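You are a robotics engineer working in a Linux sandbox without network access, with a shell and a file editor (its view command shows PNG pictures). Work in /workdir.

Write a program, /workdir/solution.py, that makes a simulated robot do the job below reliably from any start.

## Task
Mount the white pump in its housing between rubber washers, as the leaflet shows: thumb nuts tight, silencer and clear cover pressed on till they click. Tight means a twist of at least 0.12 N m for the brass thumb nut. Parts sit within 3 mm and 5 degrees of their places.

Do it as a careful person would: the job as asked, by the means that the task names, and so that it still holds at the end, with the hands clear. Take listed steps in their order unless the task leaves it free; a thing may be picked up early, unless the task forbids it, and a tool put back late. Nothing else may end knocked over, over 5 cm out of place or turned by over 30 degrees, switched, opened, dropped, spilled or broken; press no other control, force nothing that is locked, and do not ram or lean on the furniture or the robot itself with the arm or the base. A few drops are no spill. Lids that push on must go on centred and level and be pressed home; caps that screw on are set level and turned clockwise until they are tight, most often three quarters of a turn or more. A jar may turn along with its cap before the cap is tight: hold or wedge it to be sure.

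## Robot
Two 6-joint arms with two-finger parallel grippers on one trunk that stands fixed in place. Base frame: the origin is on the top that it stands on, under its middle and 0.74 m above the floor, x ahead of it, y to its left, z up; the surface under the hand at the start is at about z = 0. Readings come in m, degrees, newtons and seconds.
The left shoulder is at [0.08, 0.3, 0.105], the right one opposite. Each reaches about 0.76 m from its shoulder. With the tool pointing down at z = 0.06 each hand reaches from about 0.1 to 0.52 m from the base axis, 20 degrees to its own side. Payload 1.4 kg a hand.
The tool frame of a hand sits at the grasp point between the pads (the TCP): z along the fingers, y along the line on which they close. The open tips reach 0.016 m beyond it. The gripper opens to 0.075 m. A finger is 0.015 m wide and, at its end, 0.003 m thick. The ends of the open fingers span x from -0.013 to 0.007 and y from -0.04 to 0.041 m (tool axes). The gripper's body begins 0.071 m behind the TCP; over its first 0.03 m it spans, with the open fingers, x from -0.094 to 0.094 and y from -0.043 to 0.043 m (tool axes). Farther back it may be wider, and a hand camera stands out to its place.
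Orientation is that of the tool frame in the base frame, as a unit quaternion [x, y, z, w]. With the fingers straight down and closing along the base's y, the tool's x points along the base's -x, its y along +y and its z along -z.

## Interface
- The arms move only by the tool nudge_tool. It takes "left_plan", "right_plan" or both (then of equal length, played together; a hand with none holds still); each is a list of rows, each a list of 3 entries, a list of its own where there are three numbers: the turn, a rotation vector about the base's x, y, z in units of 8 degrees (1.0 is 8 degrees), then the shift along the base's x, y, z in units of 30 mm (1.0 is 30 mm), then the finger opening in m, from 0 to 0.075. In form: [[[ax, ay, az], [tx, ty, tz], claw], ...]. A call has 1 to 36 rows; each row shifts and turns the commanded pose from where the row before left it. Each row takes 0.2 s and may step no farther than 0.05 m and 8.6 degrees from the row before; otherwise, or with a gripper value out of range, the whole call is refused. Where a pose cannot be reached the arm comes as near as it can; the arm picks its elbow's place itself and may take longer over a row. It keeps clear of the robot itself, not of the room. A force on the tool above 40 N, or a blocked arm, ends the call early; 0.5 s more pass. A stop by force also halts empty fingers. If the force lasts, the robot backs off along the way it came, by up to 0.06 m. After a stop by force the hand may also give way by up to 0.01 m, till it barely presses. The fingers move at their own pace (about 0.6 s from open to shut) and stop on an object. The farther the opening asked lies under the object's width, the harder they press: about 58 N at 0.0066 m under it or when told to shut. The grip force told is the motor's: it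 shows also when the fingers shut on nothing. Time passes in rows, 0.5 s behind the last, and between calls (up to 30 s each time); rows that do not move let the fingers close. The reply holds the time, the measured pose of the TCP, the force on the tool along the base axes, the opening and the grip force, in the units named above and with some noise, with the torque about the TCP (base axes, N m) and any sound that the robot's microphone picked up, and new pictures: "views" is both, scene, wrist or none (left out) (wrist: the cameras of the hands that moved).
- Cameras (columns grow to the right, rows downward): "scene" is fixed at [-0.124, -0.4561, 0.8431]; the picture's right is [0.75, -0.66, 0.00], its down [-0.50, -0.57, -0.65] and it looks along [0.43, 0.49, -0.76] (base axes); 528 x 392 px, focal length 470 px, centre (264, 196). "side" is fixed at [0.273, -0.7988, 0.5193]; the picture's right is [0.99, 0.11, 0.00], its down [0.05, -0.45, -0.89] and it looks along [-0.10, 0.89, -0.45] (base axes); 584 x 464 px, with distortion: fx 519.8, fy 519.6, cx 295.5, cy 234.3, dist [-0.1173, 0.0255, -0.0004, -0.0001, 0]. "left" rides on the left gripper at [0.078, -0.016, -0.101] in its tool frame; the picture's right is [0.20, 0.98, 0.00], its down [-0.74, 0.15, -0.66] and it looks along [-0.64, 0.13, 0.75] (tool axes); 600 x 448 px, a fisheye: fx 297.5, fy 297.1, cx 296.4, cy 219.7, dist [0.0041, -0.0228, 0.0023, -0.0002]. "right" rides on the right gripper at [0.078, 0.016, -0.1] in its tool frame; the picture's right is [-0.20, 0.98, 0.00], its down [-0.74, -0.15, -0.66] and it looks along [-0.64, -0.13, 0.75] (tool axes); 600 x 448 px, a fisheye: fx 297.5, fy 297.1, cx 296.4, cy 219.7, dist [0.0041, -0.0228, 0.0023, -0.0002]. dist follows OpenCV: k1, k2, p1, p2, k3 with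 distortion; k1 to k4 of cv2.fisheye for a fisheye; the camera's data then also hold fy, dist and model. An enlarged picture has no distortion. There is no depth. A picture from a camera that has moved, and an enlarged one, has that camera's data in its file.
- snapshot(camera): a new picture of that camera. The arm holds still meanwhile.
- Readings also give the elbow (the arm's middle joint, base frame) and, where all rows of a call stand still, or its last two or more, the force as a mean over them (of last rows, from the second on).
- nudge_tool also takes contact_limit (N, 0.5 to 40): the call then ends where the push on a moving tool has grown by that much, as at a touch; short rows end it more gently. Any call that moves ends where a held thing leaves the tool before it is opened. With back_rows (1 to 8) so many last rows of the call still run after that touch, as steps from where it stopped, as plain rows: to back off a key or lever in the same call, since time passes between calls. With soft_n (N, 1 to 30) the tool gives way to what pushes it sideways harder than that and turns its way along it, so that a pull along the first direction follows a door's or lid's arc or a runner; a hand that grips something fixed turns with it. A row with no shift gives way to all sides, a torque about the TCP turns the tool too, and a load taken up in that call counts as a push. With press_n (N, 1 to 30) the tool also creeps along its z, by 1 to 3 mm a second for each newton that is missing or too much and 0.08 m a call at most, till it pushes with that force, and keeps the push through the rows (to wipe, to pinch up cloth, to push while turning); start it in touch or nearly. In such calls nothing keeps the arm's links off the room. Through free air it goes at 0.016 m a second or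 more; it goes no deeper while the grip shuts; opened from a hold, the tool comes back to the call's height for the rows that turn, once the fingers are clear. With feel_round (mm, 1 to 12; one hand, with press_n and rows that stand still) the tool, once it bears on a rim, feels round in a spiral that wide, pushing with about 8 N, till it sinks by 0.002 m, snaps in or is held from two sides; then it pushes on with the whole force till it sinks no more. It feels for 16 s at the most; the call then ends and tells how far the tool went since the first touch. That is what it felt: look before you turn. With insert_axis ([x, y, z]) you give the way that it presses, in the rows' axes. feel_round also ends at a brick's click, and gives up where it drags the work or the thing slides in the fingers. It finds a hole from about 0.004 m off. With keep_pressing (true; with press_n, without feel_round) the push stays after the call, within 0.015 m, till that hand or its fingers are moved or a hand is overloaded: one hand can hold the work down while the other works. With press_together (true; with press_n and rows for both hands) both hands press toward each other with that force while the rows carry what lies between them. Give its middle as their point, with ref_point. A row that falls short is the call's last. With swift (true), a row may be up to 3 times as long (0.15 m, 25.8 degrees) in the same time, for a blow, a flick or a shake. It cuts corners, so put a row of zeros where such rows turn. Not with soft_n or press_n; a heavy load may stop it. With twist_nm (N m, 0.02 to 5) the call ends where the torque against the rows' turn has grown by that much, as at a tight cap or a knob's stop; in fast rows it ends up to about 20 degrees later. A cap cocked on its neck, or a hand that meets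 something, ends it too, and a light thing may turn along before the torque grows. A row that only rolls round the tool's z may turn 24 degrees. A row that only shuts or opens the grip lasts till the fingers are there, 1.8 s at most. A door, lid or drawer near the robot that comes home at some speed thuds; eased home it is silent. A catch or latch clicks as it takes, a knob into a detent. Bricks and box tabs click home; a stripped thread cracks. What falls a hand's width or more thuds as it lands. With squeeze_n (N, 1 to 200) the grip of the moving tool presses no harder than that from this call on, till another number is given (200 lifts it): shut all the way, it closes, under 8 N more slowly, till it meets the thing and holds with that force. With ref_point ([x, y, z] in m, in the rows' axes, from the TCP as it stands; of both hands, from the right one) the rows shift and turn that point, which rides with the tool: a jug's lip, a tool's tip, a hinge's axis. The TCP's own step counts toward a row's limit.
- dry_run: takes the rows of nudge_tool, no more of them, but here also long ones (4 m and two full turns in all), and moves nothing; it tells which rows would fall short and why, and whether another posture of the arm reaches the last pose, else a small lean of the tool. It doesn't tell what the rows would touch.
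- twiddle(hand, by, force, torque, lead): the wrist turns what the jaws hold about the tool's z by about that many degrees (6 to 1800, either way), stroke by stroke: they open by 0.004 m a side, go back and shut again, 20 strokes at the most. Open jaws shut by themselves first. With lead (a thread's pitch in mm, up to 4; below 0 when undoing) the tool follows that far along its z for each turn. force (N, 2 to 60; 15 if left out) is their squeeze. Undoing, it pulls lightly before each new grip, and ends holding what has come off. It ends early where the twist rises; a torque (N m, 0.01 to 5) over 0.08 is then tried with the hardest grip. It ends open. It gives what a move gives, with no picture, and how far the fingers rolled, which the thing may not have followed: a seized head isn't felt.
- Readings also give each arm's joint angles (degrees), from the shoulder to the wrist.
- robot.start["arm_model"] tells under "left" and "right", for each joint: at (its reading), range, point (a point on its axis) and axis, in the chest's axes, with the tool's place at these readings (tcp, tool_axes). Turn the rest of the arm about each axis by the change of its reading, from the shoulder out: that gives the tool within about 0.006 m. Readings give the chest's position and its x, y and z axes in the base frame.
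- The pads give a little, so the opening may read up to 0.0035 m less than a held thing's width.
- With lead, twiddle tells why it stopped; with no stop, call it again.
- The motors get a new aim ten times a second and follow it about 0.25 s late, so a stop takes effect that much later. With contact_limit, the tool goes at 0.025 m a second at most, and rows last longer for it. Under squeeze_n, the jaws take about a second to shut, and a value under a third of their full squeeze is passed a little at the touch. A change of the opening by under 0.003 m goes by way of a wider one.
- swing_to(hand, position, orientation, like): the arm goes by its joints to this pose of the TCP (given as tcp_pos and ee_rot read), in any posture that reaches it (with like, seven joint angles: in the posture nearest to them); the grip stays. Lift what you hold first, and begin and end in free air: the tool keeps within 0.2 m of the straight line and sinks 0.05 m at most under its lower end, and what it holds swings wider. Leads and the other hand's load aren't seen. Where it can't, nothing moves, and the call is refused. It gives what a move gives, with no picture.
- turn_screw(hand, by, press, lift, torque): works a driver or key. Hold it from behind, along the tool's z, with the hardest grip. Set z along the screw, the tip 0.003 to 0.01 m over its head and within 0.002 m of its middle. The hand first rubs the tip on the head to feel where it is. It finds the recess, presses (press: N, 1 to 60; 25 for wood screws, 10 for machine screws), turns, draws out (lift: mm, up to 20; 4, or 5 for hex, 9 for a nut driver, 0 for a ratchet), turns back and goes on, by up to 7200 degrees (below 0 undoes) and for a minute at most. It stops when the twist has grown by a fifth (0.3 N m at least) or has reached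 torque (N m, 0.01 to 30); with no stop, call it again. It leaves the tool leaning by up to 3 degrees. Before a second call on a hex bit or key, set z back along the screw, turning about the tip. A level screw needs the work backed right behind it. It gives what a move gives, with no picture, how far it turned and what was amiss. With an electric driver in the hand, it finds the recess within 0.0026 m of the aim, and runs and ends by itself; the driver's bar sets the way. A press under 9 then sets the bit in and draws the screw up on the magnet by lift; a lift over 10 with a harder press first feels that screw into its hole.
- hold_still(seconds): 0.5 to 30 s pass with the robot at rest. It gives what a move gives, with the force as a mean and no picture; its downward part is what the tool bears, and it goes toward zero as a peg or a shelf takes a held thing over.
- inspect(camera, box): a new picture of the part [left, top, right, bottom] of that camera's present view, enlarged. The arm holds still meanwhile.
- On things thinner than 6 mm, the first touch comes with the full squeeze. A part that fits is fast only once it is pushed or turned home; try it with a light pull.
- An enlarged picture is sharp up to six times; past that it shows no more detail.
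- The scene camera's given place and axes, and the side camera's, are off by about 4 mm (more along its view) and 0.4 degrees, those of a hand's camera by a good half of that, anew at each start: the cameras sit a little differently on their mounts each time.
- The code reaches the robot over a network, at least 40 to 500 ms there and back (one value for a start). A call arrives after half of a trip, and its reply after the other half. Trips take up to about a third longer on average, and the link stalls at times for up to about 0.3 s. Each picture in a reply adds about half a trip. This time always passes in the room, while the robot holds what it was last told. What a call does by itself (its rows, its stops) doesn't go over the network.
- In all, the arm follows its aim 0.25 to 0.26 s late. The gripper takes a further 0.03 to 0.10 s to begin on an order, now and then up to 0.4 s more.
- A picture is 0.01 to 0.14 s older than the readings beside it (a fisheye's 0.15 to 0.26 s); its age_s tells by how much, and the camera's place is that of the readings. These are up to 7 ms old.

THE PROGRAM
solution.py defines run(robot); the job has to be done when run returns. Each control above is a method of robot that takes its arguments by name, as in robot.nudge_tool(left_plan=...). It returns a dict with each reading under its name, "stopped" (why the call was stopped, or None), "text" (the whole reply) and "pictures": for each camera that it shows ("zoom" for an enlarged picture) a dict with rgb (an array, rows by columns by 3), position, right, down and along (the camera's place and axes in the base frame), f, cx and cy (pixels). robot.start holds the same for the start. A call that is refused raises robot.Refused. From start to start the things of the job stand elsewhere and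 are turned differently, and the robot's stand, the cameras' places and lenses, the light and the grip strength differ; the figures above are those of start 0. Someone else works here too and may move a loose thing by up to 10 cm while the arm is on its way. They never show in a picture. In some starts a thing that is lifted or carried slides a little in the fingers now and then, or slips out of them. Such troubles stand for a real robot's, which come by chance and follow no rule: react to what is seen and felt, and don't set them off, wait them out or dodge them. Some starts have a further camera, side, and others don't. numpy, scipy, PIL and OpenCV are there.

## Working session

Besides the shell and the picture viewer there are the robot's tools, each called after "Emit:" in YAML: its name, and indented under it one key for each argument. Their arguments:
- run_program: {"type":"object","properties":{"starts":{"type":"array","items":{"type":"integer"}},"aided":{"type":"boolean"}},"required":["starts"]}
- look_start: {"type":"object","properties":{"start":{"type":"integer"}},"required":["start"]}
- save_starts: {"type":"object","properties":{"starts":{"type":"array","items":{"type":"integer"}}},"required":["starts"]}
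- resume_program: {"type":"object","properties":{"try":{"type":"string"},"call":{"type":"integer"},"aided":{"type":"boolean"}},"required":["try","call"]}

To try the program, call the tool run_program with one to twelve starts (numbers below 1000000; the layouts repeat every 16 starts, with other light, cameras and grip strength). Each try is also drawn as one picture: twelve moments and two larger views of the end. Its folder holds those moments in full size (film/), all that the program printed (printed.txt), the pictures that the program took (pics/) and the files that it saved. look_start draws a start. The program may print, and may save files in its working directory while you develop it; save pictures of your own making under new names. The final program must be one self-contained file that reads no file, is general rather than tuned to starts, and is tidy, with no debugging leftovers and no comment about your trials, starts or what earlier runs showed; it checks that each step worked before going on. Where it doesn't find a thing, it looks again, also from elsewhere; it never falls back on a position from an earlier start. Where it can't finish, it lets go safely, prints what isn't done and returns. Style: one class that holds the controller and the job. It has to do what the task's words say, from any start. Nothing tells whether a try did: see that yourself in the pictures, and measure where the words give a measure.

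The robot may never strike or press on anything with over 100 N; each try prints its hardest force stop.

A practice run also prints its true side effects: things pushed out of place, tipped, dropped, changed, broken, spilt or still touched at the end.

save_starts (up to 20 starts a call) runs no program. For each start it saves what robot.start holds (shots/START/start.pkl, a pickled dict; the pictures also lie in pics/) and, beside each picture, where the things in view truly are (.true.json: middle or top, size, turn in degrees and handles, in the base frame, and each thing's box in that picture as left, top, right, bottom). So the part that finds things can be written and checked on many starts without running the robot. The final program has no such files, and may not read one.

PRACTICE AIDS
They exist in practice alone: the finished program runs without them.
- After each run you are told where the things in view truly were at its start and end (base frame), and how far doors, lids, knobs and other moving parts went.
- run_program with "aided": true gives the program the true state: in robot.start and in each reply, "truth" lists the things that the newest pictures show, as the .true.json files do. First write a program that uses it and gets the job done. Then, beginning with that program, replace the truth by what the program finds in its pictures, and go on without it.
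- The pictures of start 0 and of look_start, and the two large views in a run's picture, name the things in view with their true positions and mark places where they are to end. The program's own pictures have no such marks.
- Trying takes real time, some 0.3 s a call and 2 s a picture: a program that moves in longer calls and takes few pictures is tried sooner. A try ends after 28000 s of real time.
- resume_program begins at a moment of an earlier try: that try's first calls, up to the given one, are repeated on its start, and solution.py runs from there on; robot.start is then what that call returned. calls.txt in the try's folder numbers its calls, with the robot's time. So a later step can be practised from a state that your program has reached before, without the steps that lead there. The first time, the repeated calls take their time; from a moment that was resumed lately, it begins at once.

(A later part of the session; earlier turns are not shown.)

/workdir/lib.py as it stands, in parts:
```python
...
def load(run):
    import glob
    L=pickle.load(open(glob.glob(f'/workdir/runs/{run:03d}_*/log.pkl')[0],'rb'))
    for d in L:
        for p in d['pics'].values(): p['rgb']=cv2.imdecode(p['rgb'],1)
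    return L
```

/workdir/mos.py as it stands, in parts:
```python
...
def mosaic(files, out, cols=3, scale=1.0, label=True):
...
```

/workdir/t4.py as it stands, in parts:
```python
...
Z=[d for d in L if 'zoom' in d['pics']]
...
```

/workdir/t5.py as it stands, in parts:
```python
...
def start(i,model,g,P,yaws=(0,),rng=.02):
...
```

```bash
cd /workdir; cat kin.py lib.py dv.py fit0.py t5.py mos.py solution.py
```

```text
import numpy as np
from scipy.spatial.transform import Rotation as Rot
def rodr(a,t):
    K=np.array([[0,-a[2],a[1]],[a[2],0,-a[0]],[-a[1],a[0],0]])
    return np.eye(3)+np.sin(t)*K+(1-np.cos(t))*K@K
def logr(R): return Rot.from_matrix(R).as_rotvec()
def expr(v): return Rot.from_rotvec(v).as_matrix()
class Kin:
    def __init__(s,start,hand):
        m=start['arm_model'][hand]; c=np.array(start['chest position'])
        s.use=[i for i,a in enumerate(m['axis']) if np.linalg.norm(a)>0.5]
        s.at=np.radians(m['at'])[s.use]; s.rng=np.radians(m['range'])[s.use]
        s.pt=np.array(m['point'])[s.use]+c; ax=np.array(m['axis'])[s.use]; s.ax=ax/np.linalg.norm(ax,axis=1)[:,None]
        s.p0=np.array(m['tcp'])+c; s.R0=Rot.from_matrix(np.array(m['tool_axes']).T).as_matrix()
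    def fk(s,q,jac=False):
        R=np.eye(3); t=np.zeros(3); A=[];P=[]
        for a,p,d in zip(s.ax,s.pt,q-s.at):
            A.append(R@a); P.append(R@p+t)
            r=rodr(a,d); t=t+R@(p-r@p); R=R@r
        p=R@s.p0+t; R=R@s.R0
        if not jac: return p,R
        A=np.array(A);P=np.array(P)
        return p,R,np.vstack([np.cross(A,p-P).T,A.T]),P
    def ik(s,p,R,q=None,margin=0.0):
        if q is None:
            q=s.at.copy(); d=p-s.pt[0]; q[0]=s.at[0]+s.ax[0][2]*np.arctan2(d[1],d[0]); 
        q=q.copy()
        for _ in range(60):
            pp,RR,J,_=s.fk(q,True)
            e=np.r_[p-pp,0.2*logr(R@RR.T)]; J[3:]*=0.2
            if np.linalg.norm(e)<1e-6: break
            dq=J.T@np.linalg.solve(J@J.T+1e-5*np.eye(6),e)
            dq*=min(1,0.5/np.abs(dq).max())
            q=np.clip(q+dq,s.rng[:,0]+margin,s.rng[:,1]-margin)
        return q,np.linalg.norm(e)
DOWN=np.diag([-1.,1,-1])
def tool_rot(yaw,tilt=0):
    "yaw: direction (deg) the camera looks along; tilt: tips lean that way"
    return Rot.from_euler('z',yaw,degrees=True).as_matrix()@Rot.from_euler('y',-tilt,degrees=True).as_matrix()@DOWN
import numpy as np, pickle, cv2
from kin import *
def fish_px(pic,d):
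    d=np.atleast_2d(d); r=np.hypot(d[:,0],d[:,1])+1e-12; th=np.arctan2(r,d[:,2]); k=pic['dist']
    td=th*(1+k[0]*th**2+k[1]*th**4+k[2]*th**6+k[3]*th**8)
    return np.c_[pic['cx']+pic['f']*td*d[:,0]/r, pic['cy']+pic['fy']*td*d[:,1]/r]
def camR(pic): return Rot.from_matrix(np.c_[pic['right'],pic['down'],pic['along']]).as_matrix()
def project(pic,P,R=None,t=None):
    R=camR(pic) if R is None else R; t=np.array(pic['position']) if t is None else t
    d=(np.atleast_2d(P)-t)@R
    if pic.get('model')=='fisheye': return fish_px(pic,d)
    x=d[:,:2]/d[:,2:]
    if pic.get('model')=='radial':
        k=pic['dist']; r2=(x**2).sum(1,keepdims=True); x=x*(1+k[0]*r2+k[1]*r2**2)
    return x*[pic['f'],pic.get('fy',pic['f'])]+[pic['cx'],pic['cy']]
class Rig:
    def __init__(s,robot):
        s.robot=robot; s.r=robot.start; s.log=[]; s.kin={h:Kin(robot.start,h) for h in('left','right')} if 'arm_model' in robot.start else None
        s.g={'left':0.075,'right':0.075}; s.cams=dict(robot.start['pictures']); s.mount={}
        for h in('left','right'):
            p,R=s.pose(h); c=s.cams[h]; s.mount[h]=(R.T@(np.array(c['position'])-p),R.T@camR(c))
    def pose(s,h): return np.array(s.r[h+'_tcp_pos']),Rot.from_quat(s.r[h+'_ee_rot']).as_matrix()
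    def rec(s,tag,r,**kw):
        if 'right_tcp_pos' in r: s.r=r
        d={k:v for k,v in s.r.items() if k not in('pictures','truth','arm_model')}; d['tag']=tag; d.update(kw); d['truth']=r.get('truth')
        d['pics']={c:{**p,'rgb':cv2.imencode('.png',p['rgb'])[1]} for c,p in r.get('pictures',{}).items()}
        s.log.append(d); return r
    def nudge(s,h,d,rv=(0,0,0),n=None,g=None,hold=0,tag='',step=0.025,**kw):
        d=np.array(d,float); rv=np.array(rv,float)
        if g is not None: s.g[h]=g
        n=n or int(max(1,np.ceil(np.linalg.norm(d)/step),np.ceil(np.linalg.norm(rv)/7)))
        rows=[[list(rv/8/n),list(d/0.03/n),s.g[h]] for _ in range(n)]+[[[0,0,0],[0,0,0],s.g[h]]]*hold
        return s.rec(tag,s.robot.nudge_tool(**{h+'_plan':rows},**kw),d=d,rv=rv,hand=h)
    def goto(s,h,p,R,it=2,**kw):
        for i in range(it):
            pp,RR=s.pose(h); s.nudge(h,np.array(p)-pp,np.degrees(logr(R@RR.T)),**kw)
        pp,RR=s.pose(h); return np.round((pp-p)*1000,1),np.round(np.degrees(logr(RR@R.T)),1)
    def zoom(s,cam,P,rad,tag=''):
        c=s.cams[cam]; R=t=None
        if cam in s.mount:
            p,Rt=s.pose(cam); t=p+Rt@s.mount[cam][0]; R=Rt@s.mount[cam][1]
            d=(np.array(P)-t)@R; x=d[:2]/d[2]; w=rad/d[2]*np.sqrt(1+x@x)
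            u=fish_px(c,np.array([[x[0]+a*w,x[1]+b*w,1] for a in(-1,1) for b in(-1,1)]))
            box=[u[:2,0].max(),u[::2,1].max(),u[2:,0].min(),u[1::2,1].min()]
        else:
            u=project(c,P)[0]; w=rad*c['f']/np.linalg.norm(np.array(P)-c['position']); box=[u[0]-w,u[1]-w,u[0]+w,u[1]+w]
        H,W=c['rgb'].shape[:2]; box=[int(np.clip(round(b),0,m)) for b,m in zip(box,(W,H,W,H))]
        try: return s.rec(tag,s.robot.inspect(camera=cam,box=box),cam=cam,box=box)['pictures']['zoom']
        except s.robot.Refused as e: print('refused',tag,box,e)
    def save(s): pickle.dump(s.log,open('log.pkl','wb'))
def load(run):
    import glob
    L=pickle.load(open(glob.glob(f'/workdir/runs/{run:03d}_*/log.pkl')[0],'rb'))
    for d in L:
        for p in d['pics'].values(): p['rgb']=cv2.imdecode(p['rgb'],1)
    return L
# dev: vision core + shape bundle adjustment
for f in ('head','a_geom','b_models','c_vision'): exec(open(f'/workdir/src/{f}.py').read())
from lib import load; from mos import mosaic
import pickle
def draw(view,outline,pose,sc=1.,gam=.6,im=None,col=(0,0,255)):
    if im is None: im=cv2.resize((255*(view['rgb'][:,:,::-1]/255.)**gam).astype(np.uint8),None,fx=sc,fy=sc,interpolation=cv2.INTER_CUBIC)
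    rows,sp,n=drawn(view,outline,pose)
    for u in np.clip(sp,-999,9999): cv2.circle(im,tuple(np.round(((u+.5)*sc-.5)*16).astype(int)),14,col,-1,cv2.LINE_AA,4)
    return im
def cropfit(view,outline,pose,size=500,gam=.6):
    sp=drawn(view,outline,pose)[1]; lo,hi=sp.min(0),sp.max(0); c=(lo+hi)/2; w=(hi-lo).max()*.58; sc=size/2/w
    im=draw(view,outline,pose,sc,gam); return cv2.getRectSubPix(im,(size,size),tuple(map(float,c*sc)))
def bundle(views,poses,models,g,free,widths,priors,gp=.002):
    g=dict(g); nf=len(free); poses=list(poses); p0=list(poses)
    if not isinstance(models,list): models=[models]*len(views)
    if not isinstance(priors,list): priors=[priors]*len(views)
    for sg in widths:
        data=[]
        for v,T,model in zip(views,poses,models):
            eye=inv(T)[:3,3]; A=model(eye,g); ok=(A[:,10]>0)&(carry(T,A[:,:3])[:,2]>.02)
            rows,u,n=drawn(v,lambda e:model(e,g),T); off,q=edge_candidates(v,rows,u,n,int(3*sg+2))
            J=[((pixels(v,carry(T@nudged(np.eye(4),1e-5*e),rows[:,:3]))-u)*n).sum(1)/1e-5 for e in np.eye(6)]
            J+=[((pixels(v,carry(T,model(eye,{**g,k:g[k]+1e-5})[ok,:3]))-u)*n).sum(1)/1e-5 for k in free]
            data.append((np.stack(J,1),off,q,rows[:,10],sample(v['free'],u)))
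        N=6*len(views)+nf; x=np.zeros(N)
        for _ in range(4):
            A=np.zeros((N,N)); b=np.zeros(N); sc=[]
            for i,(J,off,q,wt,fr) in enumerate(data):
                ix=np.r_[6*i:6*i+6,N-nf:N]
                w=q*np.exp(-.5*((off-(J@x[ix])[:,None])/sg)**2); W=w.sum(1); y=(w*off).sum(1)/(W+1e-9); c=W/(W+.2)*wt
                A[np.ix_(ix,ix)]+=J.T@(J*c[:,None])/sg**2; b[ix]+=J.T@(c*y)/sg**2; sc.append(c.sum()/(wt*fr).sum())
                K=inv(priors[i]); A[6*i:6*i+6,6*i:6*i+6]+=K; b[6*i:6*i+6]-=K@step_between(np.eye(4),inv(p0[i])@poses[i])
            A[N-nf:,N-nf:]+=np.eye(nf)/gp**2; x=np.linalg.solve(A,b)
        poses=[T@nudged(np.eye(4),x[6*i:6*i+6]) for i,T in enumerate(poses)]
        for k,v in zip(free,x[N-nf:]): g[k]+=v
    sd=np.sqrt(np.diag(inv(A)))[N-nf:]
    print(np.round(sc,2),' '.join(f'{k}={g[k]*1000:.2f}±{s*1000:.2f}' for k,s in zip(free,sd)))
    return g,poses
def tool_pose(d,h): return frame(d[h+'_tcp_pos'],Rotation.from_quat(d[h+'_ee_rot']).as_matrix())
from lib import *
UP=np.array([0,0,1.])
def pack(X,T,M,pol,w=1.0):
    n=len(X); return np.c_[X,np.broadcast_to(T,(n,3)),np.broadcast_to(M,(n,3)),np.broadcast_to(pol,n),np.broadcast_to(w,n)]
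def ring(eye,c,r,z,n,pol=0,side=0,w=1.):
    a=(np.arange(n)+.5)*2*np.pi/n; N=np.c_[np.cos(a),np.sin(a),0*a]; X=np.array([c[0],c[1],z])+r*N
    S=pack(X,np.cross(UP,N),N,pol,w)
    if side: S[:,10]*=side*((eye-X)*N).sum(1)>0
    return S
def flanks(eye,c,r,z0,z1,n,pol=0,w=1.):
    d=eye[:2]-c[:2]; out=[]
    for s in(-1,1):
        a=np.arctan2(d[1],d[0])+s*np.arccos(min(1,r/np.linalg.norm(d))); N=np.array([np.cos(a),np.sin(a),0])
        out.append(pack(np.array([c[0],c[1],0])+r*N+np.linspace(z0,z1,n)[:,None]*UP,UP,N,pol,w))
    return np.vstack(out)
def hidden(eye,X,cyls):
    h=np.zeros(len(X),bool); D=eye-X
    for cx,cy,r,z0,z1 in cyls:
        t0=np.clip((z0-X[:,2])/D[:,2],0,1); t1=np.clip((z1-X[:,2])/D[:,2],0,1)
        o=X[:,:2]-[cx,cy]; t=np.clip(-(o*D[:,:2]).sum(1)/(D[:,:2]**2).sum(1),t0,t1)
        h|=(t1>t0+1e-4)&(np.linalg.norm(o+t[:,None]*D[:,:2],axis=1)<r)
    return h
G0=dict(half=.080,pz=.004,sc=.066,sr=.0048,sz=.005,R=.043,top=.089,rs=.0025,boss=.056,br=.0095,fr=.064,fz=.046,wo=.058,wi=.056,wz=.054,hub=.009)
def housing(eye,g=G0):
    out=[]; studs=[g['R']*np.array([np.cos(a),np.sin(a)]) for a in np.radians([0,120,240])]; O=np.zeros(2)
    body=[(0,0,.066,.036,.047),(0,0,.06,.04,.056),(0,0,.055,0,.04)]; sc=[(*s,.0035,.056,.09) for s in studs]
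    low=[]
    for a in np.radians([0,90,180,270]):
        N=np.array([np.cos(a),np.sin(a),0]); T=np.cross(UP,N)
        low.append(pack(N*g['half']+np.linspace(-.07,.07,30)[:,None]*T+UP*(0 if eye@N>g['half'] else g['pz']),T,N,1))
        low.append(ring(eye,(N+T)*g['sc'],g['sr'],g['sz'],10,-1))
    low=np.vstack(low); low[:,10]*=~hidden(eye,low[:,:3],body+sc); out.append(low)
    mid=[ring(eye,O,g['wi'],g['wz'],60,1,-1),ring(eye,O,g['wo'],g['wz'],60,0,-1),ring(eye,O,g['hub'],g['boss'],16,0,1)]
    mid+=[ring(eye,s,g['br'],g['boss'],20,-1) for s in studs]
    f=ring(eye,O,g['fr'],g['fz'],80,0); f[:,10]*=~hidden(eye,f[:,:3],[(0,0,.06,.047,.055)]); mid.append(f)
    mid=np.vstack(mid); mid[:,10]*=~hidden(eye,mid[:,:3],sc); out.append(mid)
    for s in studs:
        out+=[flanks(eye,s,g['rs'],.06,.086,10),ring(eye,s,.0018,g['top'],10,0,-1)]
    return np.vstack(out)
def pin(p,X,R,t):
    d=(X-t)@R; return d[:,:2]/d[:,2:]*p['f']+[p['cx']-.5,p['cy']-.5]
def prep(p):
    g=cv2.GaussianBlur(np.sqrt(p['rgb'].astype(np.float32).mean(2)+4),(0,0),0.8)
    p['gx']=cv2.Sobel(g,-1,1,0)/8; p['gy']=cv2.Sobel(g,-1,0,1)/8
def normals(p,S,R,t):
    u=pin(p,S[:,:3],R,t); T=pin(p,S[:,:3]+1e-4*S[:,3:6],R,t)-u; M=pin(p,S[:,:3]+1e-4*S[:,6:9],R,t)-u
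    T/=np.linalg.norm(T,axis=1)[:,None]+1e-12; n=np.c_[-T[:,1],T[:,0]]; n*=np.sign((n*M).sum(1)+1e-12)[:,None]
    return u,n
def respond(p,U,n,pol):
    gx,gy=[cv2.remap(p[k],U[...,0].astype(np.float32),U[...,1].astype(np.float32),cv2.INTER_LINEAR) for k in('gx','gy')]
    a=gx*n[:,:1]+gy*n[:,1:]; b=np.abs(gx*n[:,1:]-gy*n[:,:1]); pol=pol[:,None]
    a=np.where(pol==0,np.abs(a),a*pol); return a,np.clip(a-2*b,0,None)
def cands(p,S,R,t,rng):
    u,n=normals(p,S,R,t); s=np.arange(-rng,rng+1.)
    a,q=respond(p,u[:,None]+s[None,:,None]*n[:,None],n,S[:,9])
    l,m,r=a[:,:-2],a[:,1:-1],a[:,2:]; pk=(m>l)&(m>=r)
    off=s[1:-1]+np.where(pk,0.5*(l-r)/np.minimum(l-2*m+r,-1e-9),0); q=q[:,1:-1]
    return u,n,off,pk*q**2/(q**2+0.15**2)*(q>0.04)*(1+q)*S[:,10:11]
def moved(R,t,x,piv): r=expr(x[3:]); return r@R,piv+r@(t-piv)+x[:3]
def refine(p,model,R,t,piv,sigs=(8,6,4,3,2,1.5,1,1),prior=(.005,.05)):
    P=np.diag(1/np.repeat(prior,3)**2); R0,t0=R,t; x=np.zeros(6)
    for sg in sigs:
        S=model(t); S=S[(S[:,10]>0)&(((S[:,:3]-t)@R)[:,2]>.02)]
        u,n,off,q=cands(p,S,R,t,int(3*sg+2))
        J=np.stack([((pin(p,S[:,:3],*moved(R0,t0,x+1e-5*e,piv))-u)*n).sum(1)/1e-5 for e in np.eye(6)],1); dx=np.zeros(6)
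        for _ in range(4):
            w=q*np.exp(-.5*((off-(J@dx)[:,None])/sg)**2); W=w.sum(1); y=(w*off).sum(1)/(W+1e-9); c=W/(W+.15)
            A=J.T@(J*c[:,None])/sg**2/4; dx=np.linalg.solve(A+P,J.T@(c*y)/sg**2/4-P@x)
        x=x+dx; R,t=moved(R0,t0,x,piv)
    H,Wd=p['gx'].shape; ins=(u>2).all(1)&(u<[Wd-3,H-3]).all(1)
    return R,t,c.sum()/max(ins.sum(),1),x
def draw(p,S,R,t,sc=1.5):
    im=cv2.resize((255*(p['rgb'][:,:,::-1]/255.)**0.6).astype(np.uint8),None,fx=sc,fy=sc,interpolation=cv2.INTER_CUBIC)
    S=S[(S[:,10]>0)&(((S[:,:3]-t)@R)[:,2]>.02)]
    for u in pin(p,S[:,:3],R,t): cv2.circle(im,tuple(np.round(((u+.5)*sc-.5)*16).astype(int)),16,(0,0,255),-1,cv2.LINE_AA,4)
    return im
from dv import *
L=load(7); Z=[d for d in L if 'zoom' in d['pics']]
ERR={'right':np.r_[.004,-.008,-.005,np.radians([-1.2,2.8,0])],'left':np.r_[.002,.009,-.003,np.radians([1.2,3.2,4])]}
def start(i,model,g,P,yaws=(0,),rng=.02):
    d=Z[i]; h=d['cam']; p=d['pics']['zoom']; T=tool_pose(d,h); q=d[h+'_joint angles'][0]*DEG*(1 if h=='right' else -1)
    e=ERR[h].copy(); e[3:]=turn(UP*q)@e[3:]
    C=nudged(T,e)@inv(T)@camera_pose(p); v=edge_view(p); vb=edge_view(p,blur=2.5); out=lambda e:model(e,g)
    gr=np.stack(np.meshgrid(np.arange(-rng,rng,.001),np.arange(-rng,rng,.001),[0]),-1).reshape(-1,3); best=(-1,)
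    for y in yaws:
        s=scan_outline(vb,out,inv(C)@upright(P,y),gr@C[:3,:3])
        if s.max()>best[0]: best=(s.max(),upright(P+gr[s.argmax()],y))
    f=fit_outline(v,out,lambda s:inv(C)@nudged(best[1],s),spread(.004,[.01,.01,.1]),widths=(8,6,4,3,2,1.5,1,1))
    print(i,round(best[0],2),round(f.score,2),np.round(nudged(best[1],f.step)[:3,3]*1000,1)); return v,inv(C)@nudged(best[1],f.step)
def wash(e,g): return lathe(e,[(0,0),(g['r']-g['c'],0),(g['r'],g['c']),(g['r'],g['h']-g['c']),(g['r']-g['c'],g['h']),(g['b']+g['d'],g['h']),(g['b'],g['h']-g['e']),(g['b'],0)],48,1)
def sil(e,g): return lathe(e,[(0,0),(g['r'],0),(g['r'],g['h']-g['c']),(g['r']-g['d'],g['h']),(0,g['h'])],48)
def pump(e,g):
    rows=[]
    for a in (0,120*DEG,240*DEG):
        w=heading(np.array(a)); s=np.cross(UP,w); c=w*.043
        r=np.vstack([ring(e,c+UP*g['t'],g['er'],28)]); r[:,10]*=r[:,6:9]@w>-.6
        rows+=[r,ring(e,c+UP*g['t'],g['hr'],14)]+[segment(w*.02+k*s*g['w']+UP*g['ta'],w*.035+k*s*g['w']+UP*g['ta'],k*s,6) for k in(-1,1)]
    rows.append(ring(e,UP*g['td'],g['dr'],48))
    rows=unhidden(e,np.vstack(rows),[(0,0,.017,0,.018)])
    return np.vstack([rows,ring(e,UP*g['h'],g['r'],48,0,-1),ring(e,UP*g['h2'],g['r2'],48,0,1),flanks(e,UP*.004,g['r'],.012,4),flanks(e,UP*.018,g['nr'],.005,4),ring(e,UP*g['nh'],.002,12,0,-1)])
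def cover(e,g):
    k=np.vstack([ring(e,UP*g['kb'],g['kr'],32,1,1),flanks(e,UP*.06,g['kr'],.01,6,1),ring(e,UP*g['kt'],g['kr']-.0005,32,1,-1)])
    return np.vstack([k,ring(e,UP*g['z'],g['r'],90,1,1),ring(e,UP*g['h'],g['tr'],90,1,-1),flanks(e,UP*.01,g['tr'],.04,8,1)])
ims=[]; pr=spread(.004,[.007,.007,.1])
g=dict(r=.0095,c=.0006,h=.009,b=.003,d=.0009,e=.0009); V=[start(i,wash,g,np.array(P)) for i,P in((23,[.327,.155,.005]),(24,[.327,.155,.005]),(25,[.327,.155,.005]),(23,[.286,.149,.005]),(25,[.333,.114,.005]))]
g,ps=bundle([v[0] for v in V],[v[1] for v in V],wash,g,['c','h','b','d','e'],(1.5,1,1,1,1,1),pr); ims+=[cropfit(V[i][0],lambda e:wash(e,g),ps[i]) for i in(0,1)]
g=dict(r=.008,c=.001,d=.001,h=.016); V=[start(i,sil,g,np.array([.183,-.252,0])) for i in(17,18,19)]
g,ps=bundle([v[0] for v in V],[v[1] for v in V],sil,g,['c','h','d'],(2,1.5,1,1,1,1),pr); ims+=[cropfit(V[i][0],lambda e:sil(e,g),ps[i]) for i in(1,)]
g=dict(t=.0025,er=.0085,hr=.003,w=.0055,ta=.0025,td=.0025,dr=.019,h=.017,h2=.018,r2=.0152,r=.016,nr=.0025,nh=.024); V=[start(i,pump,g,np.array([.436,.198,0]),np.arange(-12,13,3)*DEG) for i in(26,27,28)]
g,ps=bundle([v[0] for v in V],[v[1] for v in V],pump,g,[k for k in g if k not in('t',)],(2,2,1.5,1.5,1,1,1,1),pr); ims+=[cropfit(V[i][0],lambda e:pump(e,g),ps[i],gam=1.2) for i in(1,2)]
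g=dict(kb=.058,kr=.013,kt=.0715,z=.000,r=.0635,h=.057,tr=.0625); V=[start(i,cover,g,np.array([.414,-.275,0])) for i in(20,21,22)]
g,ps=bundle([v[0] for v in V],[v[1] for v in V],cover,g,[k for k in g if k not in('r','z')],(4,3,3,2,2,1.5,1.5,1,1,1,1),pr); ims+=[cropfit(V[i][0],lambda e:cover(e,g),ps[i],gam=1) for i in(1,)]
mosaic(ims,'tmp/m.png',3,1)
import sys, cv2, numpy as np
def mosaic(files, out, cols=3, scale=1.0, label=True):
    ims=[cv2.imread(f) if isinstance(f,str) else f for f in files]
    ims=[cv2.resize(i,None,fx=scale,fy=scale,interpolation=cv2.INTER_AREA if scale<1 else cv2.INTER_CUBIC) for i in ims]
    H=max(i.shape[0] for i in ims); W=max(i.shape[1] for i in ims)
    rows=(len(ims)+cols-1)//cols
    m=np.zeros((H*rows,W*cols,3),np.uint8)
    for j,im in enumerate(ims):
        im=im.copy()
        if label and isinstance(files[j],str):
            cv2.putText(im,files[j].split('/')[-1],(4,14),cv2.FONT_HERSHEY_SIMPLEX,0.45,(0,0,255),1)
        m[(j//cols)*H:(j//cols)*H+im.shape[0],(j%cols)*W:(j%cols)*W+im.shape[1]]=im
    cv2.imwrite(out,m)
if __name__=='__main__':
    mosaic(sys.argv[4:],sys.argv[1],int(sys.argv[2]),float(sys.argv[3]))
import sys; sys.path.insert(0,'/workdir')
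from lib import *
def run(robot):
    g=Rig(robot); H=np.array([0.32,-0.02,0.05])
    try:
        for h,sg in(('right',1),('left',-1)):
            g.goto(h,[0.28,-0.36*sg,0.09],tool_rot(0,0),it=1)
            for w in(0.075,0.045,0.019,0.0):
                g.nudge(h,[0,0,0],g=w,n=4)
                p,R=g.pose(h); g.zoom(h,p+R@[0,0,0.0],0.055,f'fing{w}')
                if w in(0.075,): 
                    for s in(-1,1): g.zoom(h,p+R@[0,s*w/2,0.01],0.02,f'tip{w}')
                if w==0.019: g.zoom(h,p+R@[0,0,0.01],0.022,f'tip{w}')
            g.nudge(h,[0,0,0.05],g=0.075)
        # parts
        for name,P,h,rad in [('nut',[0.223,-0.203,0.006],'right',0.03),('sil',[0.183,-0.252,0.008],'right',0.03),('cover',[0.414,-0.275,0.05],'right',0.1),('wash',[0.327,0.155,0.01],'left',0.05),('pump',[0.442,0.198,0.012],'left',0.07)]:
            P=np.array(P); sg=1 if h=='right' else -1
            az=np.degrees(np.arctan2(P[1]+0.3*sg,P[0]-0.06))
            for dyaw,tilt in((0,0),(-40*sg,20),(30*sg,0)):
                if name in('nut','sil'): dyaw=dyaw-(70 if name=='sil' else 40)
                R=tool_rot(az+dyaw,tilt+(12 if name=='cover' else 0)); p=P+[0,0,0.055]
                if g.kin[h].ik(p,R)[1]>1e-4: print('unreach',name,dyaw,tilt); continue
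                pp=g.pose(h)[0]
                if name=='cover' and pp[2]<0.09: g.nudge(h,[0,0,0.07])
                print(name,g.goto(h,p,R),g.r['stopped'])
                g.zoom(h,P+[0.0,0.0,0.004],rad,name)
        g.goto('left',[0.36,0.3,0.12],tool_rot(0,0),it=1)
        h='right'; g.nudge(h,[0,0,0.04]); p=np.array([0.31,-0.03,0.135]); R=tool_rot(45,15); g.goto(h,p,R)
        for v in ([1,1,0],[-1,-1,0],[-1,1,0],[1,-1,0],[0,0,1],[0,0,-1])*2:
            v=np.array(v)/np.linalg.norm(v)*0.012
            g.nudge(h,v,n=1); g.nudge(h,-v,n=2,hold=1); print(np.round(v*1000),np.round((g.pose(h)[0]-p)*1000,1),g.r['right_ft_force'])
            g.zoom(h,H-[0,0,0.01],0.11,'back')
    finally: g.save()
```

View /workdir/start0/pics/000_scene.png

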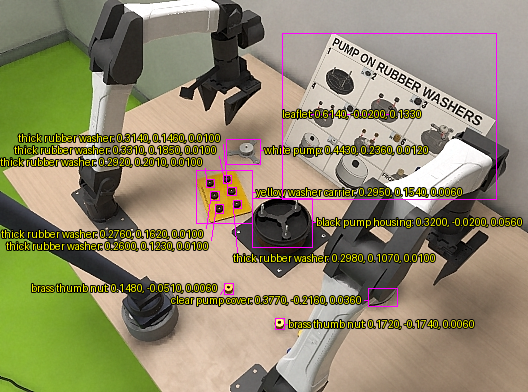

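View /workdir/tmp/m.png

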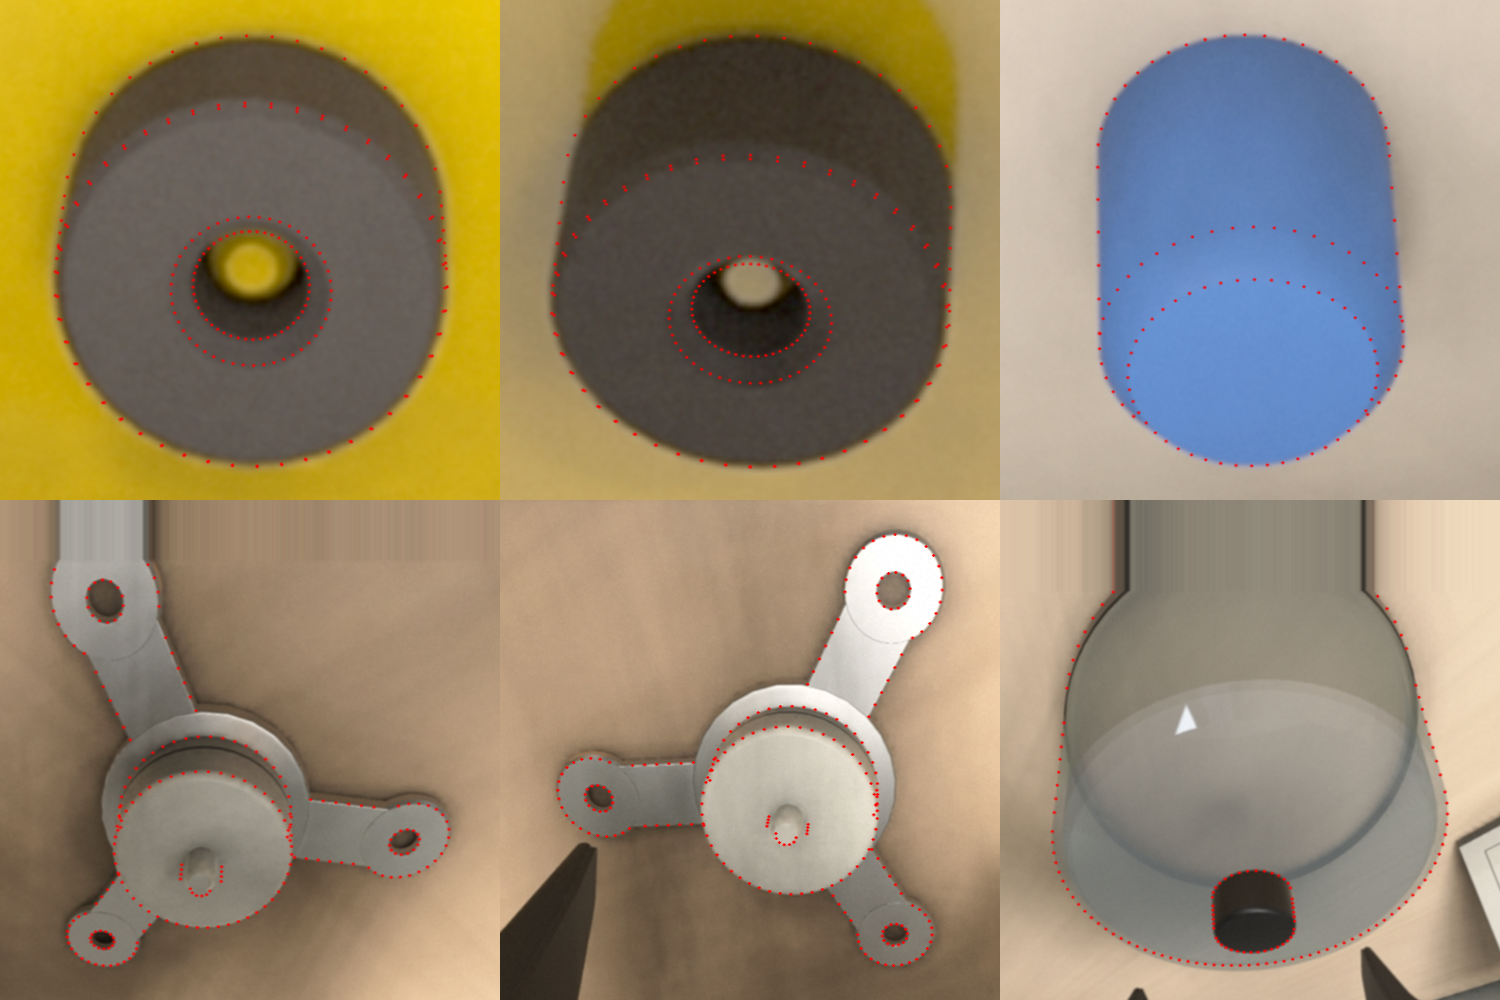

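View /workdir/tmp/m2.png

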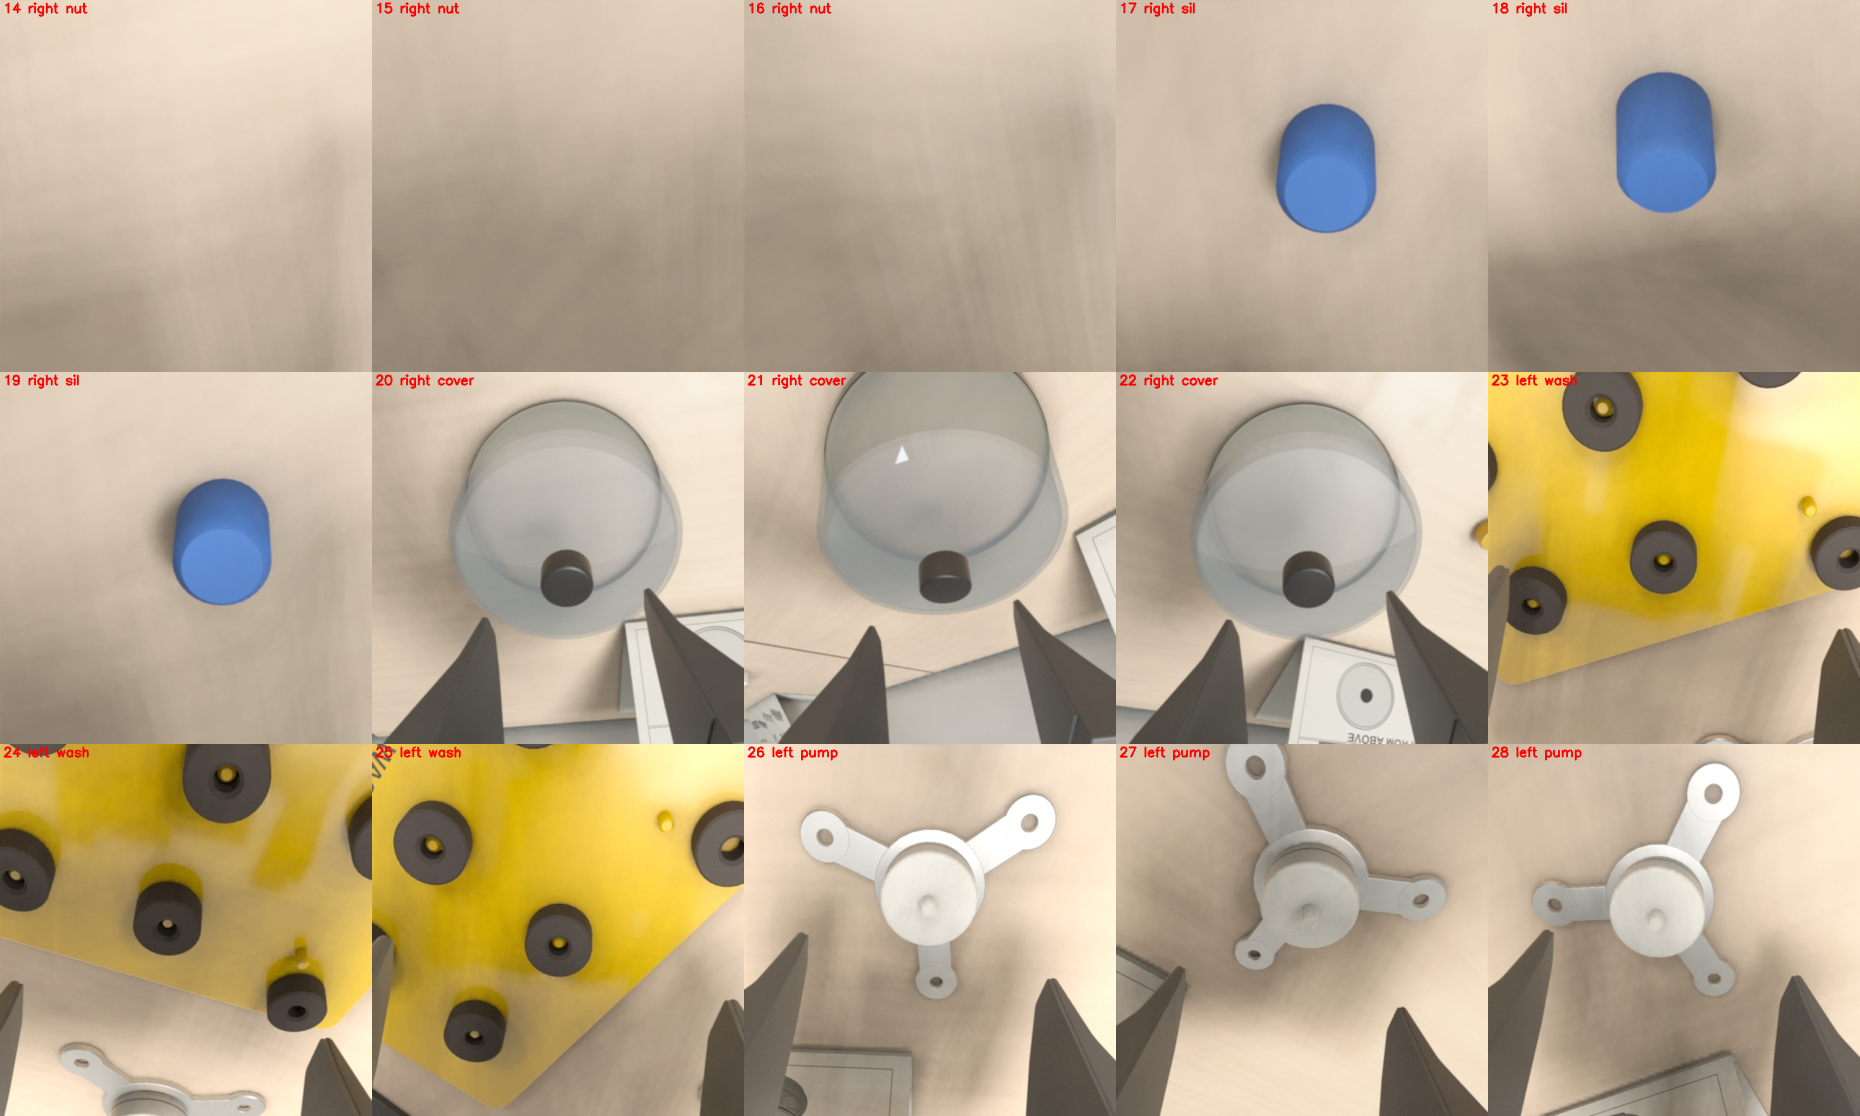

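```bash
cd /workdir; cat > t6.py <<'E'
from dv import *
L=load(7); Z=[d for d in L if 'zoom' in d['pics']]
ims=[]
for i in (0,1,2,3,4,5):
    p=Z[i]['pics']['zoom']; im=(255*(p['rgb'][:,:,::-1]/255.)**.6).astype(np.uint8).copy()
    cv2.putText(im,f"{i} {Z[i]['tag']} {Z[i][Z[i]['cam']+'_grip_width']} f={p['f']:.0f}",(4,16),0,.5,(0,0,255)); ims.append(im)
mosaic(ims,'tmp/m.png',3,1)
E
python t6.py; cat t4.py; python -c "
import pickle
s=pickle.load(open('/workdir/shots/0/start.pkl','rb'))
print([k for k in s]); 
for c,p in s['pictures'].items(): print(c,{k:(v if k!='rgb' else v.shape) for k,v in p.items()})
print(s['arm_model'])"
```

```text
from ba import *
L=load(7); Z=[d for d in L if d['tag']=='back']
g,_=pickle.load(open('tmp/poses6b.pkl','rb')); H=np.array([.32,-.02,0])
for d in Z:
    p=d['pics']['zoom']; prep(p); h='right'; R0=camR(p); t0=p['position']-H; piv=np.array(d[h+'_tcp_pos'])-H
    R,t=moved(R0,t0,np.r_[.0044,-.0105,-.006,np.radians([-2.9,1.1,0])],piv)
    R,t,s,_=refine(p,lambda e:housing(e,g),R,t,piv,(4,3,2,1.5,1,1))
    r=R@R0.T; dp=r@(piv-t0)+t-piv
    print(round(s,2),'dp',np.round(dp*1000,2),'rot',np.round(np.degrees(logr(r)),2),d[h+'_ft_force'])
Z=[d for d in L if 'zoom' in d['pics']]
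for i in (0,1,2,3,4,5,6): print(i,Z[i]['right_grip_width'],Z[i]['pics']['zoom']['f'])
# triangulate finger points (display px of the 0.9 mosaic)
def ray(i,u):
    d=Z[i]; p=d['pics']['zoom']; Rt=Rot.from_quat(d['right_ee_rot']).as_matrix(); u=np.array(u)/0.9
    return Rt.T@(p['position']-d['right_tcp_pos']),Rt.T@camR(p)@[(u[0]+.5-p['cx'])/p['f'],(u[1]+.5-p['cy'])/p['f'],1],d['right_grip_width']
def tri(name,obs):
    A=[];b=[]
    for i,u,s in obs:
        o,v,w=ray(i,u); M=np.array([1,s,1]); o=(o-[0,s*w/2,0]); v=v/np.linalg.norm(v); Pm=np.eye(3)-np.outer(v,v)
        A.append(np.c_[Pm*M,-Pm[:,1]]); b.append(Pm@o)
    A=np.vstack(A); b=np.concatenate(b); x=np.linalg.lstsq(A,b,rcond=None)[0]; print(name,np.round(x*1000,2),np.round(np.abs(A@x-b).max()*1000,2))
tri('near pad corner',[(1,(271,187),-1),(2,(281,182),1),(5,(161,209),-1),(5,(392,168),1)])
tri('far pad corner',[(1,(321,290),-1),(2,(283,292),1),(5,(193,320),-1),(5,(402,275),1)])
tri('knee',[(1,(88,430),-1),(2,(489,366),1),(5,(43,433),-1),(5,(526,360),1),(6,(240,294),-1),(6,(309,288),1)])
tri('shoulder',[(4,(55,492),-1),(6,(130,490),-1),(6,(463,478),1)])
tri('padedge far',[(0,(145,540),-1),(0,(521,540),1)])
['stopped', 'text', 't', 'left_tcp_pos', 'left_ee_rot', 'left_ft_force', 'left_ft_torque', 'left_grip_width', 'left_grasp_force', 'left_joint angles', 'left_elbow', 'right_tcp_pos', 'right_ee_rot', 'right_ft_force', 'right_ft_torque', 'right_grip_width', 'right_grasp_force', 'right_joint angles', 'right_elbow', 'chest position', 'chest axes', 'pictures', 'arm_model']
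scene {'position': array([-0.124 , -0.4561,  0.8431]), 'right': array([ 0.7477, -0.6641,  0.    ]), 'down': array([-0.502 , -0.5652, -0.6546]), 'along': array([ 0.4347,  0.4894, -0.7559]), 'f': 469.8, 'cx': 264.0, 'cy': 196.0, 'age_s': 0.097, 'rgb': (392, 528, 3)}
right {'position': array([ 0.3241, -0.2814,  0.2225]), 'right': array([2.036e-01, 9.790e-01, 6.000e-04]), 'down': array([ 0.7577, -0.1579,  0.6333]), 'along': array([ 0.6201, -0.1286, -0.7739]), 'f': 297.5, 'cx': 296.4, 'cy': 219.7, 'fy': 297.1, 'dist': array([ 0.0041, -0.0228,  0.0023, -0.0002]), 'model': 'fisheye', 'age_s': 0.195, 'rgb': (448, 600, 3)}
left {'position': array([0.3203, 0.2809, 0.2155]), 'right': array([-0.2027,  0.9793, -0.0017]), 'down': array([0.755 , 0.1575, 0.6365]), 'along': array([ 0.6236,  0.1277, -0.7713]), 'f': 297.5, 'cx': 296.4, 'cy': 219.7, 'fy': 297.1, 'dist': array([ 0.0041, -0.0228,  0.0023, -0.0002]), 'model': 'fisheye', 'age_s': 0.164, 'rgb': (448, 600, 3)}
side {'position': array([ 0.273 , -0.7988,  0.5193]), 'right': array([0.994, 0.109, 0.   ]), 'down': array([ 0.0488, -0.445 , -0.8942]), 'along': array([-0.0974,  0.8889, -0.4477]), 'f': 519.8, 'cx': 295.5, 'cy': 234.3, 'fy': 519.6, 'dist': array([-1.173e-01,  2.550e-02, -4.000e-04, -1.000e-04,  0.000e+00]), 'model': 'radial', 'age_s': 0.104, 'rgb': (464, 584, 3)}
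{'left': {'at': [0.41, 25.59, 0.0, 76.29, 79.65, 89.56, 0.36], 'range': [[-148.0, 173.0], [-88.0, 118.0], [0.0, 0.0], [2.0, 175.0], [-88.0, 88.0], [2.0, 178.0], [-118.0, 118.0]], 'point': [[0.06, 0.3, -0.0409], [0.08, 0.2998, 0.0], [0.08, 0.2998, 0.0], [0.194, 0.299, 0.2381], [0.4461, 0.2972, 0.2464], [0.4836, 0.297, 0.1714], [0.4432, 0.297, 0.1372]], 'axis': [[0.0, 0.0, -1.0], [0.0071, 1.0, 0.0], [0.0, 0.0, 0.0], [0.0071, 1.0, 0.0], [0.0071, 1.0, 0.0], [0.9996, -0.0071, -0.0267], [0.0267, 0.0075, 0.9996]], 'slides': [False, False, False, False, False, False, False], 'tcp': [0.3957, 0.2961, 0.0074], 'tool_axes': [[-0.9996, 0.0009, 0.0267], [0.0007, 1.0, -0.0075], [-0.0267, -0.0075, -0.9996]]}, 'right': {'at': [0.37, 26.64, 0.0, 73.34, 81.81, 89.61, 0.44], 'range': [[-148.0, 173.0], [-88.0, 118.0], [0.0, 0.0], [2.0, 175.0], [-88.0, 88.0], [2.0, 178.0], [-118.0, 118.0]], 'point': [[0.06, -0.3, -0.0409], [0.08, -0.2998, 0.0], [0.08, -0.2998, 0.0], [0.1984, -0.2991, 0.236], [0.4501, -0.2975, 0.2527], [0.4872, -0.2972, 0.1775], [0.4466, -0.2973, 0.1434]], 'axis': [[0.0, 0.0, 1.0], [-0.0065, 1.0, 0.0], [0.0, 0.0, 0.0], [-0.0065, 1.0, 0.0], [-0.0065, 1.0, 0.0], [-0.9995, -0.0065, 0.0312], [-0.0312, 0.0067, -0.9995]], 'slides': [False, False, False, False, False, False, False], 'tcp': [0.3986, -0.2963, 0.0139], 'tool_axes': [[-0.9995, 0.0012, 0.0312], [0.0015, 1.0, 0.0066], [-0.0312, 0.0067, -0.9995]]}}
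```

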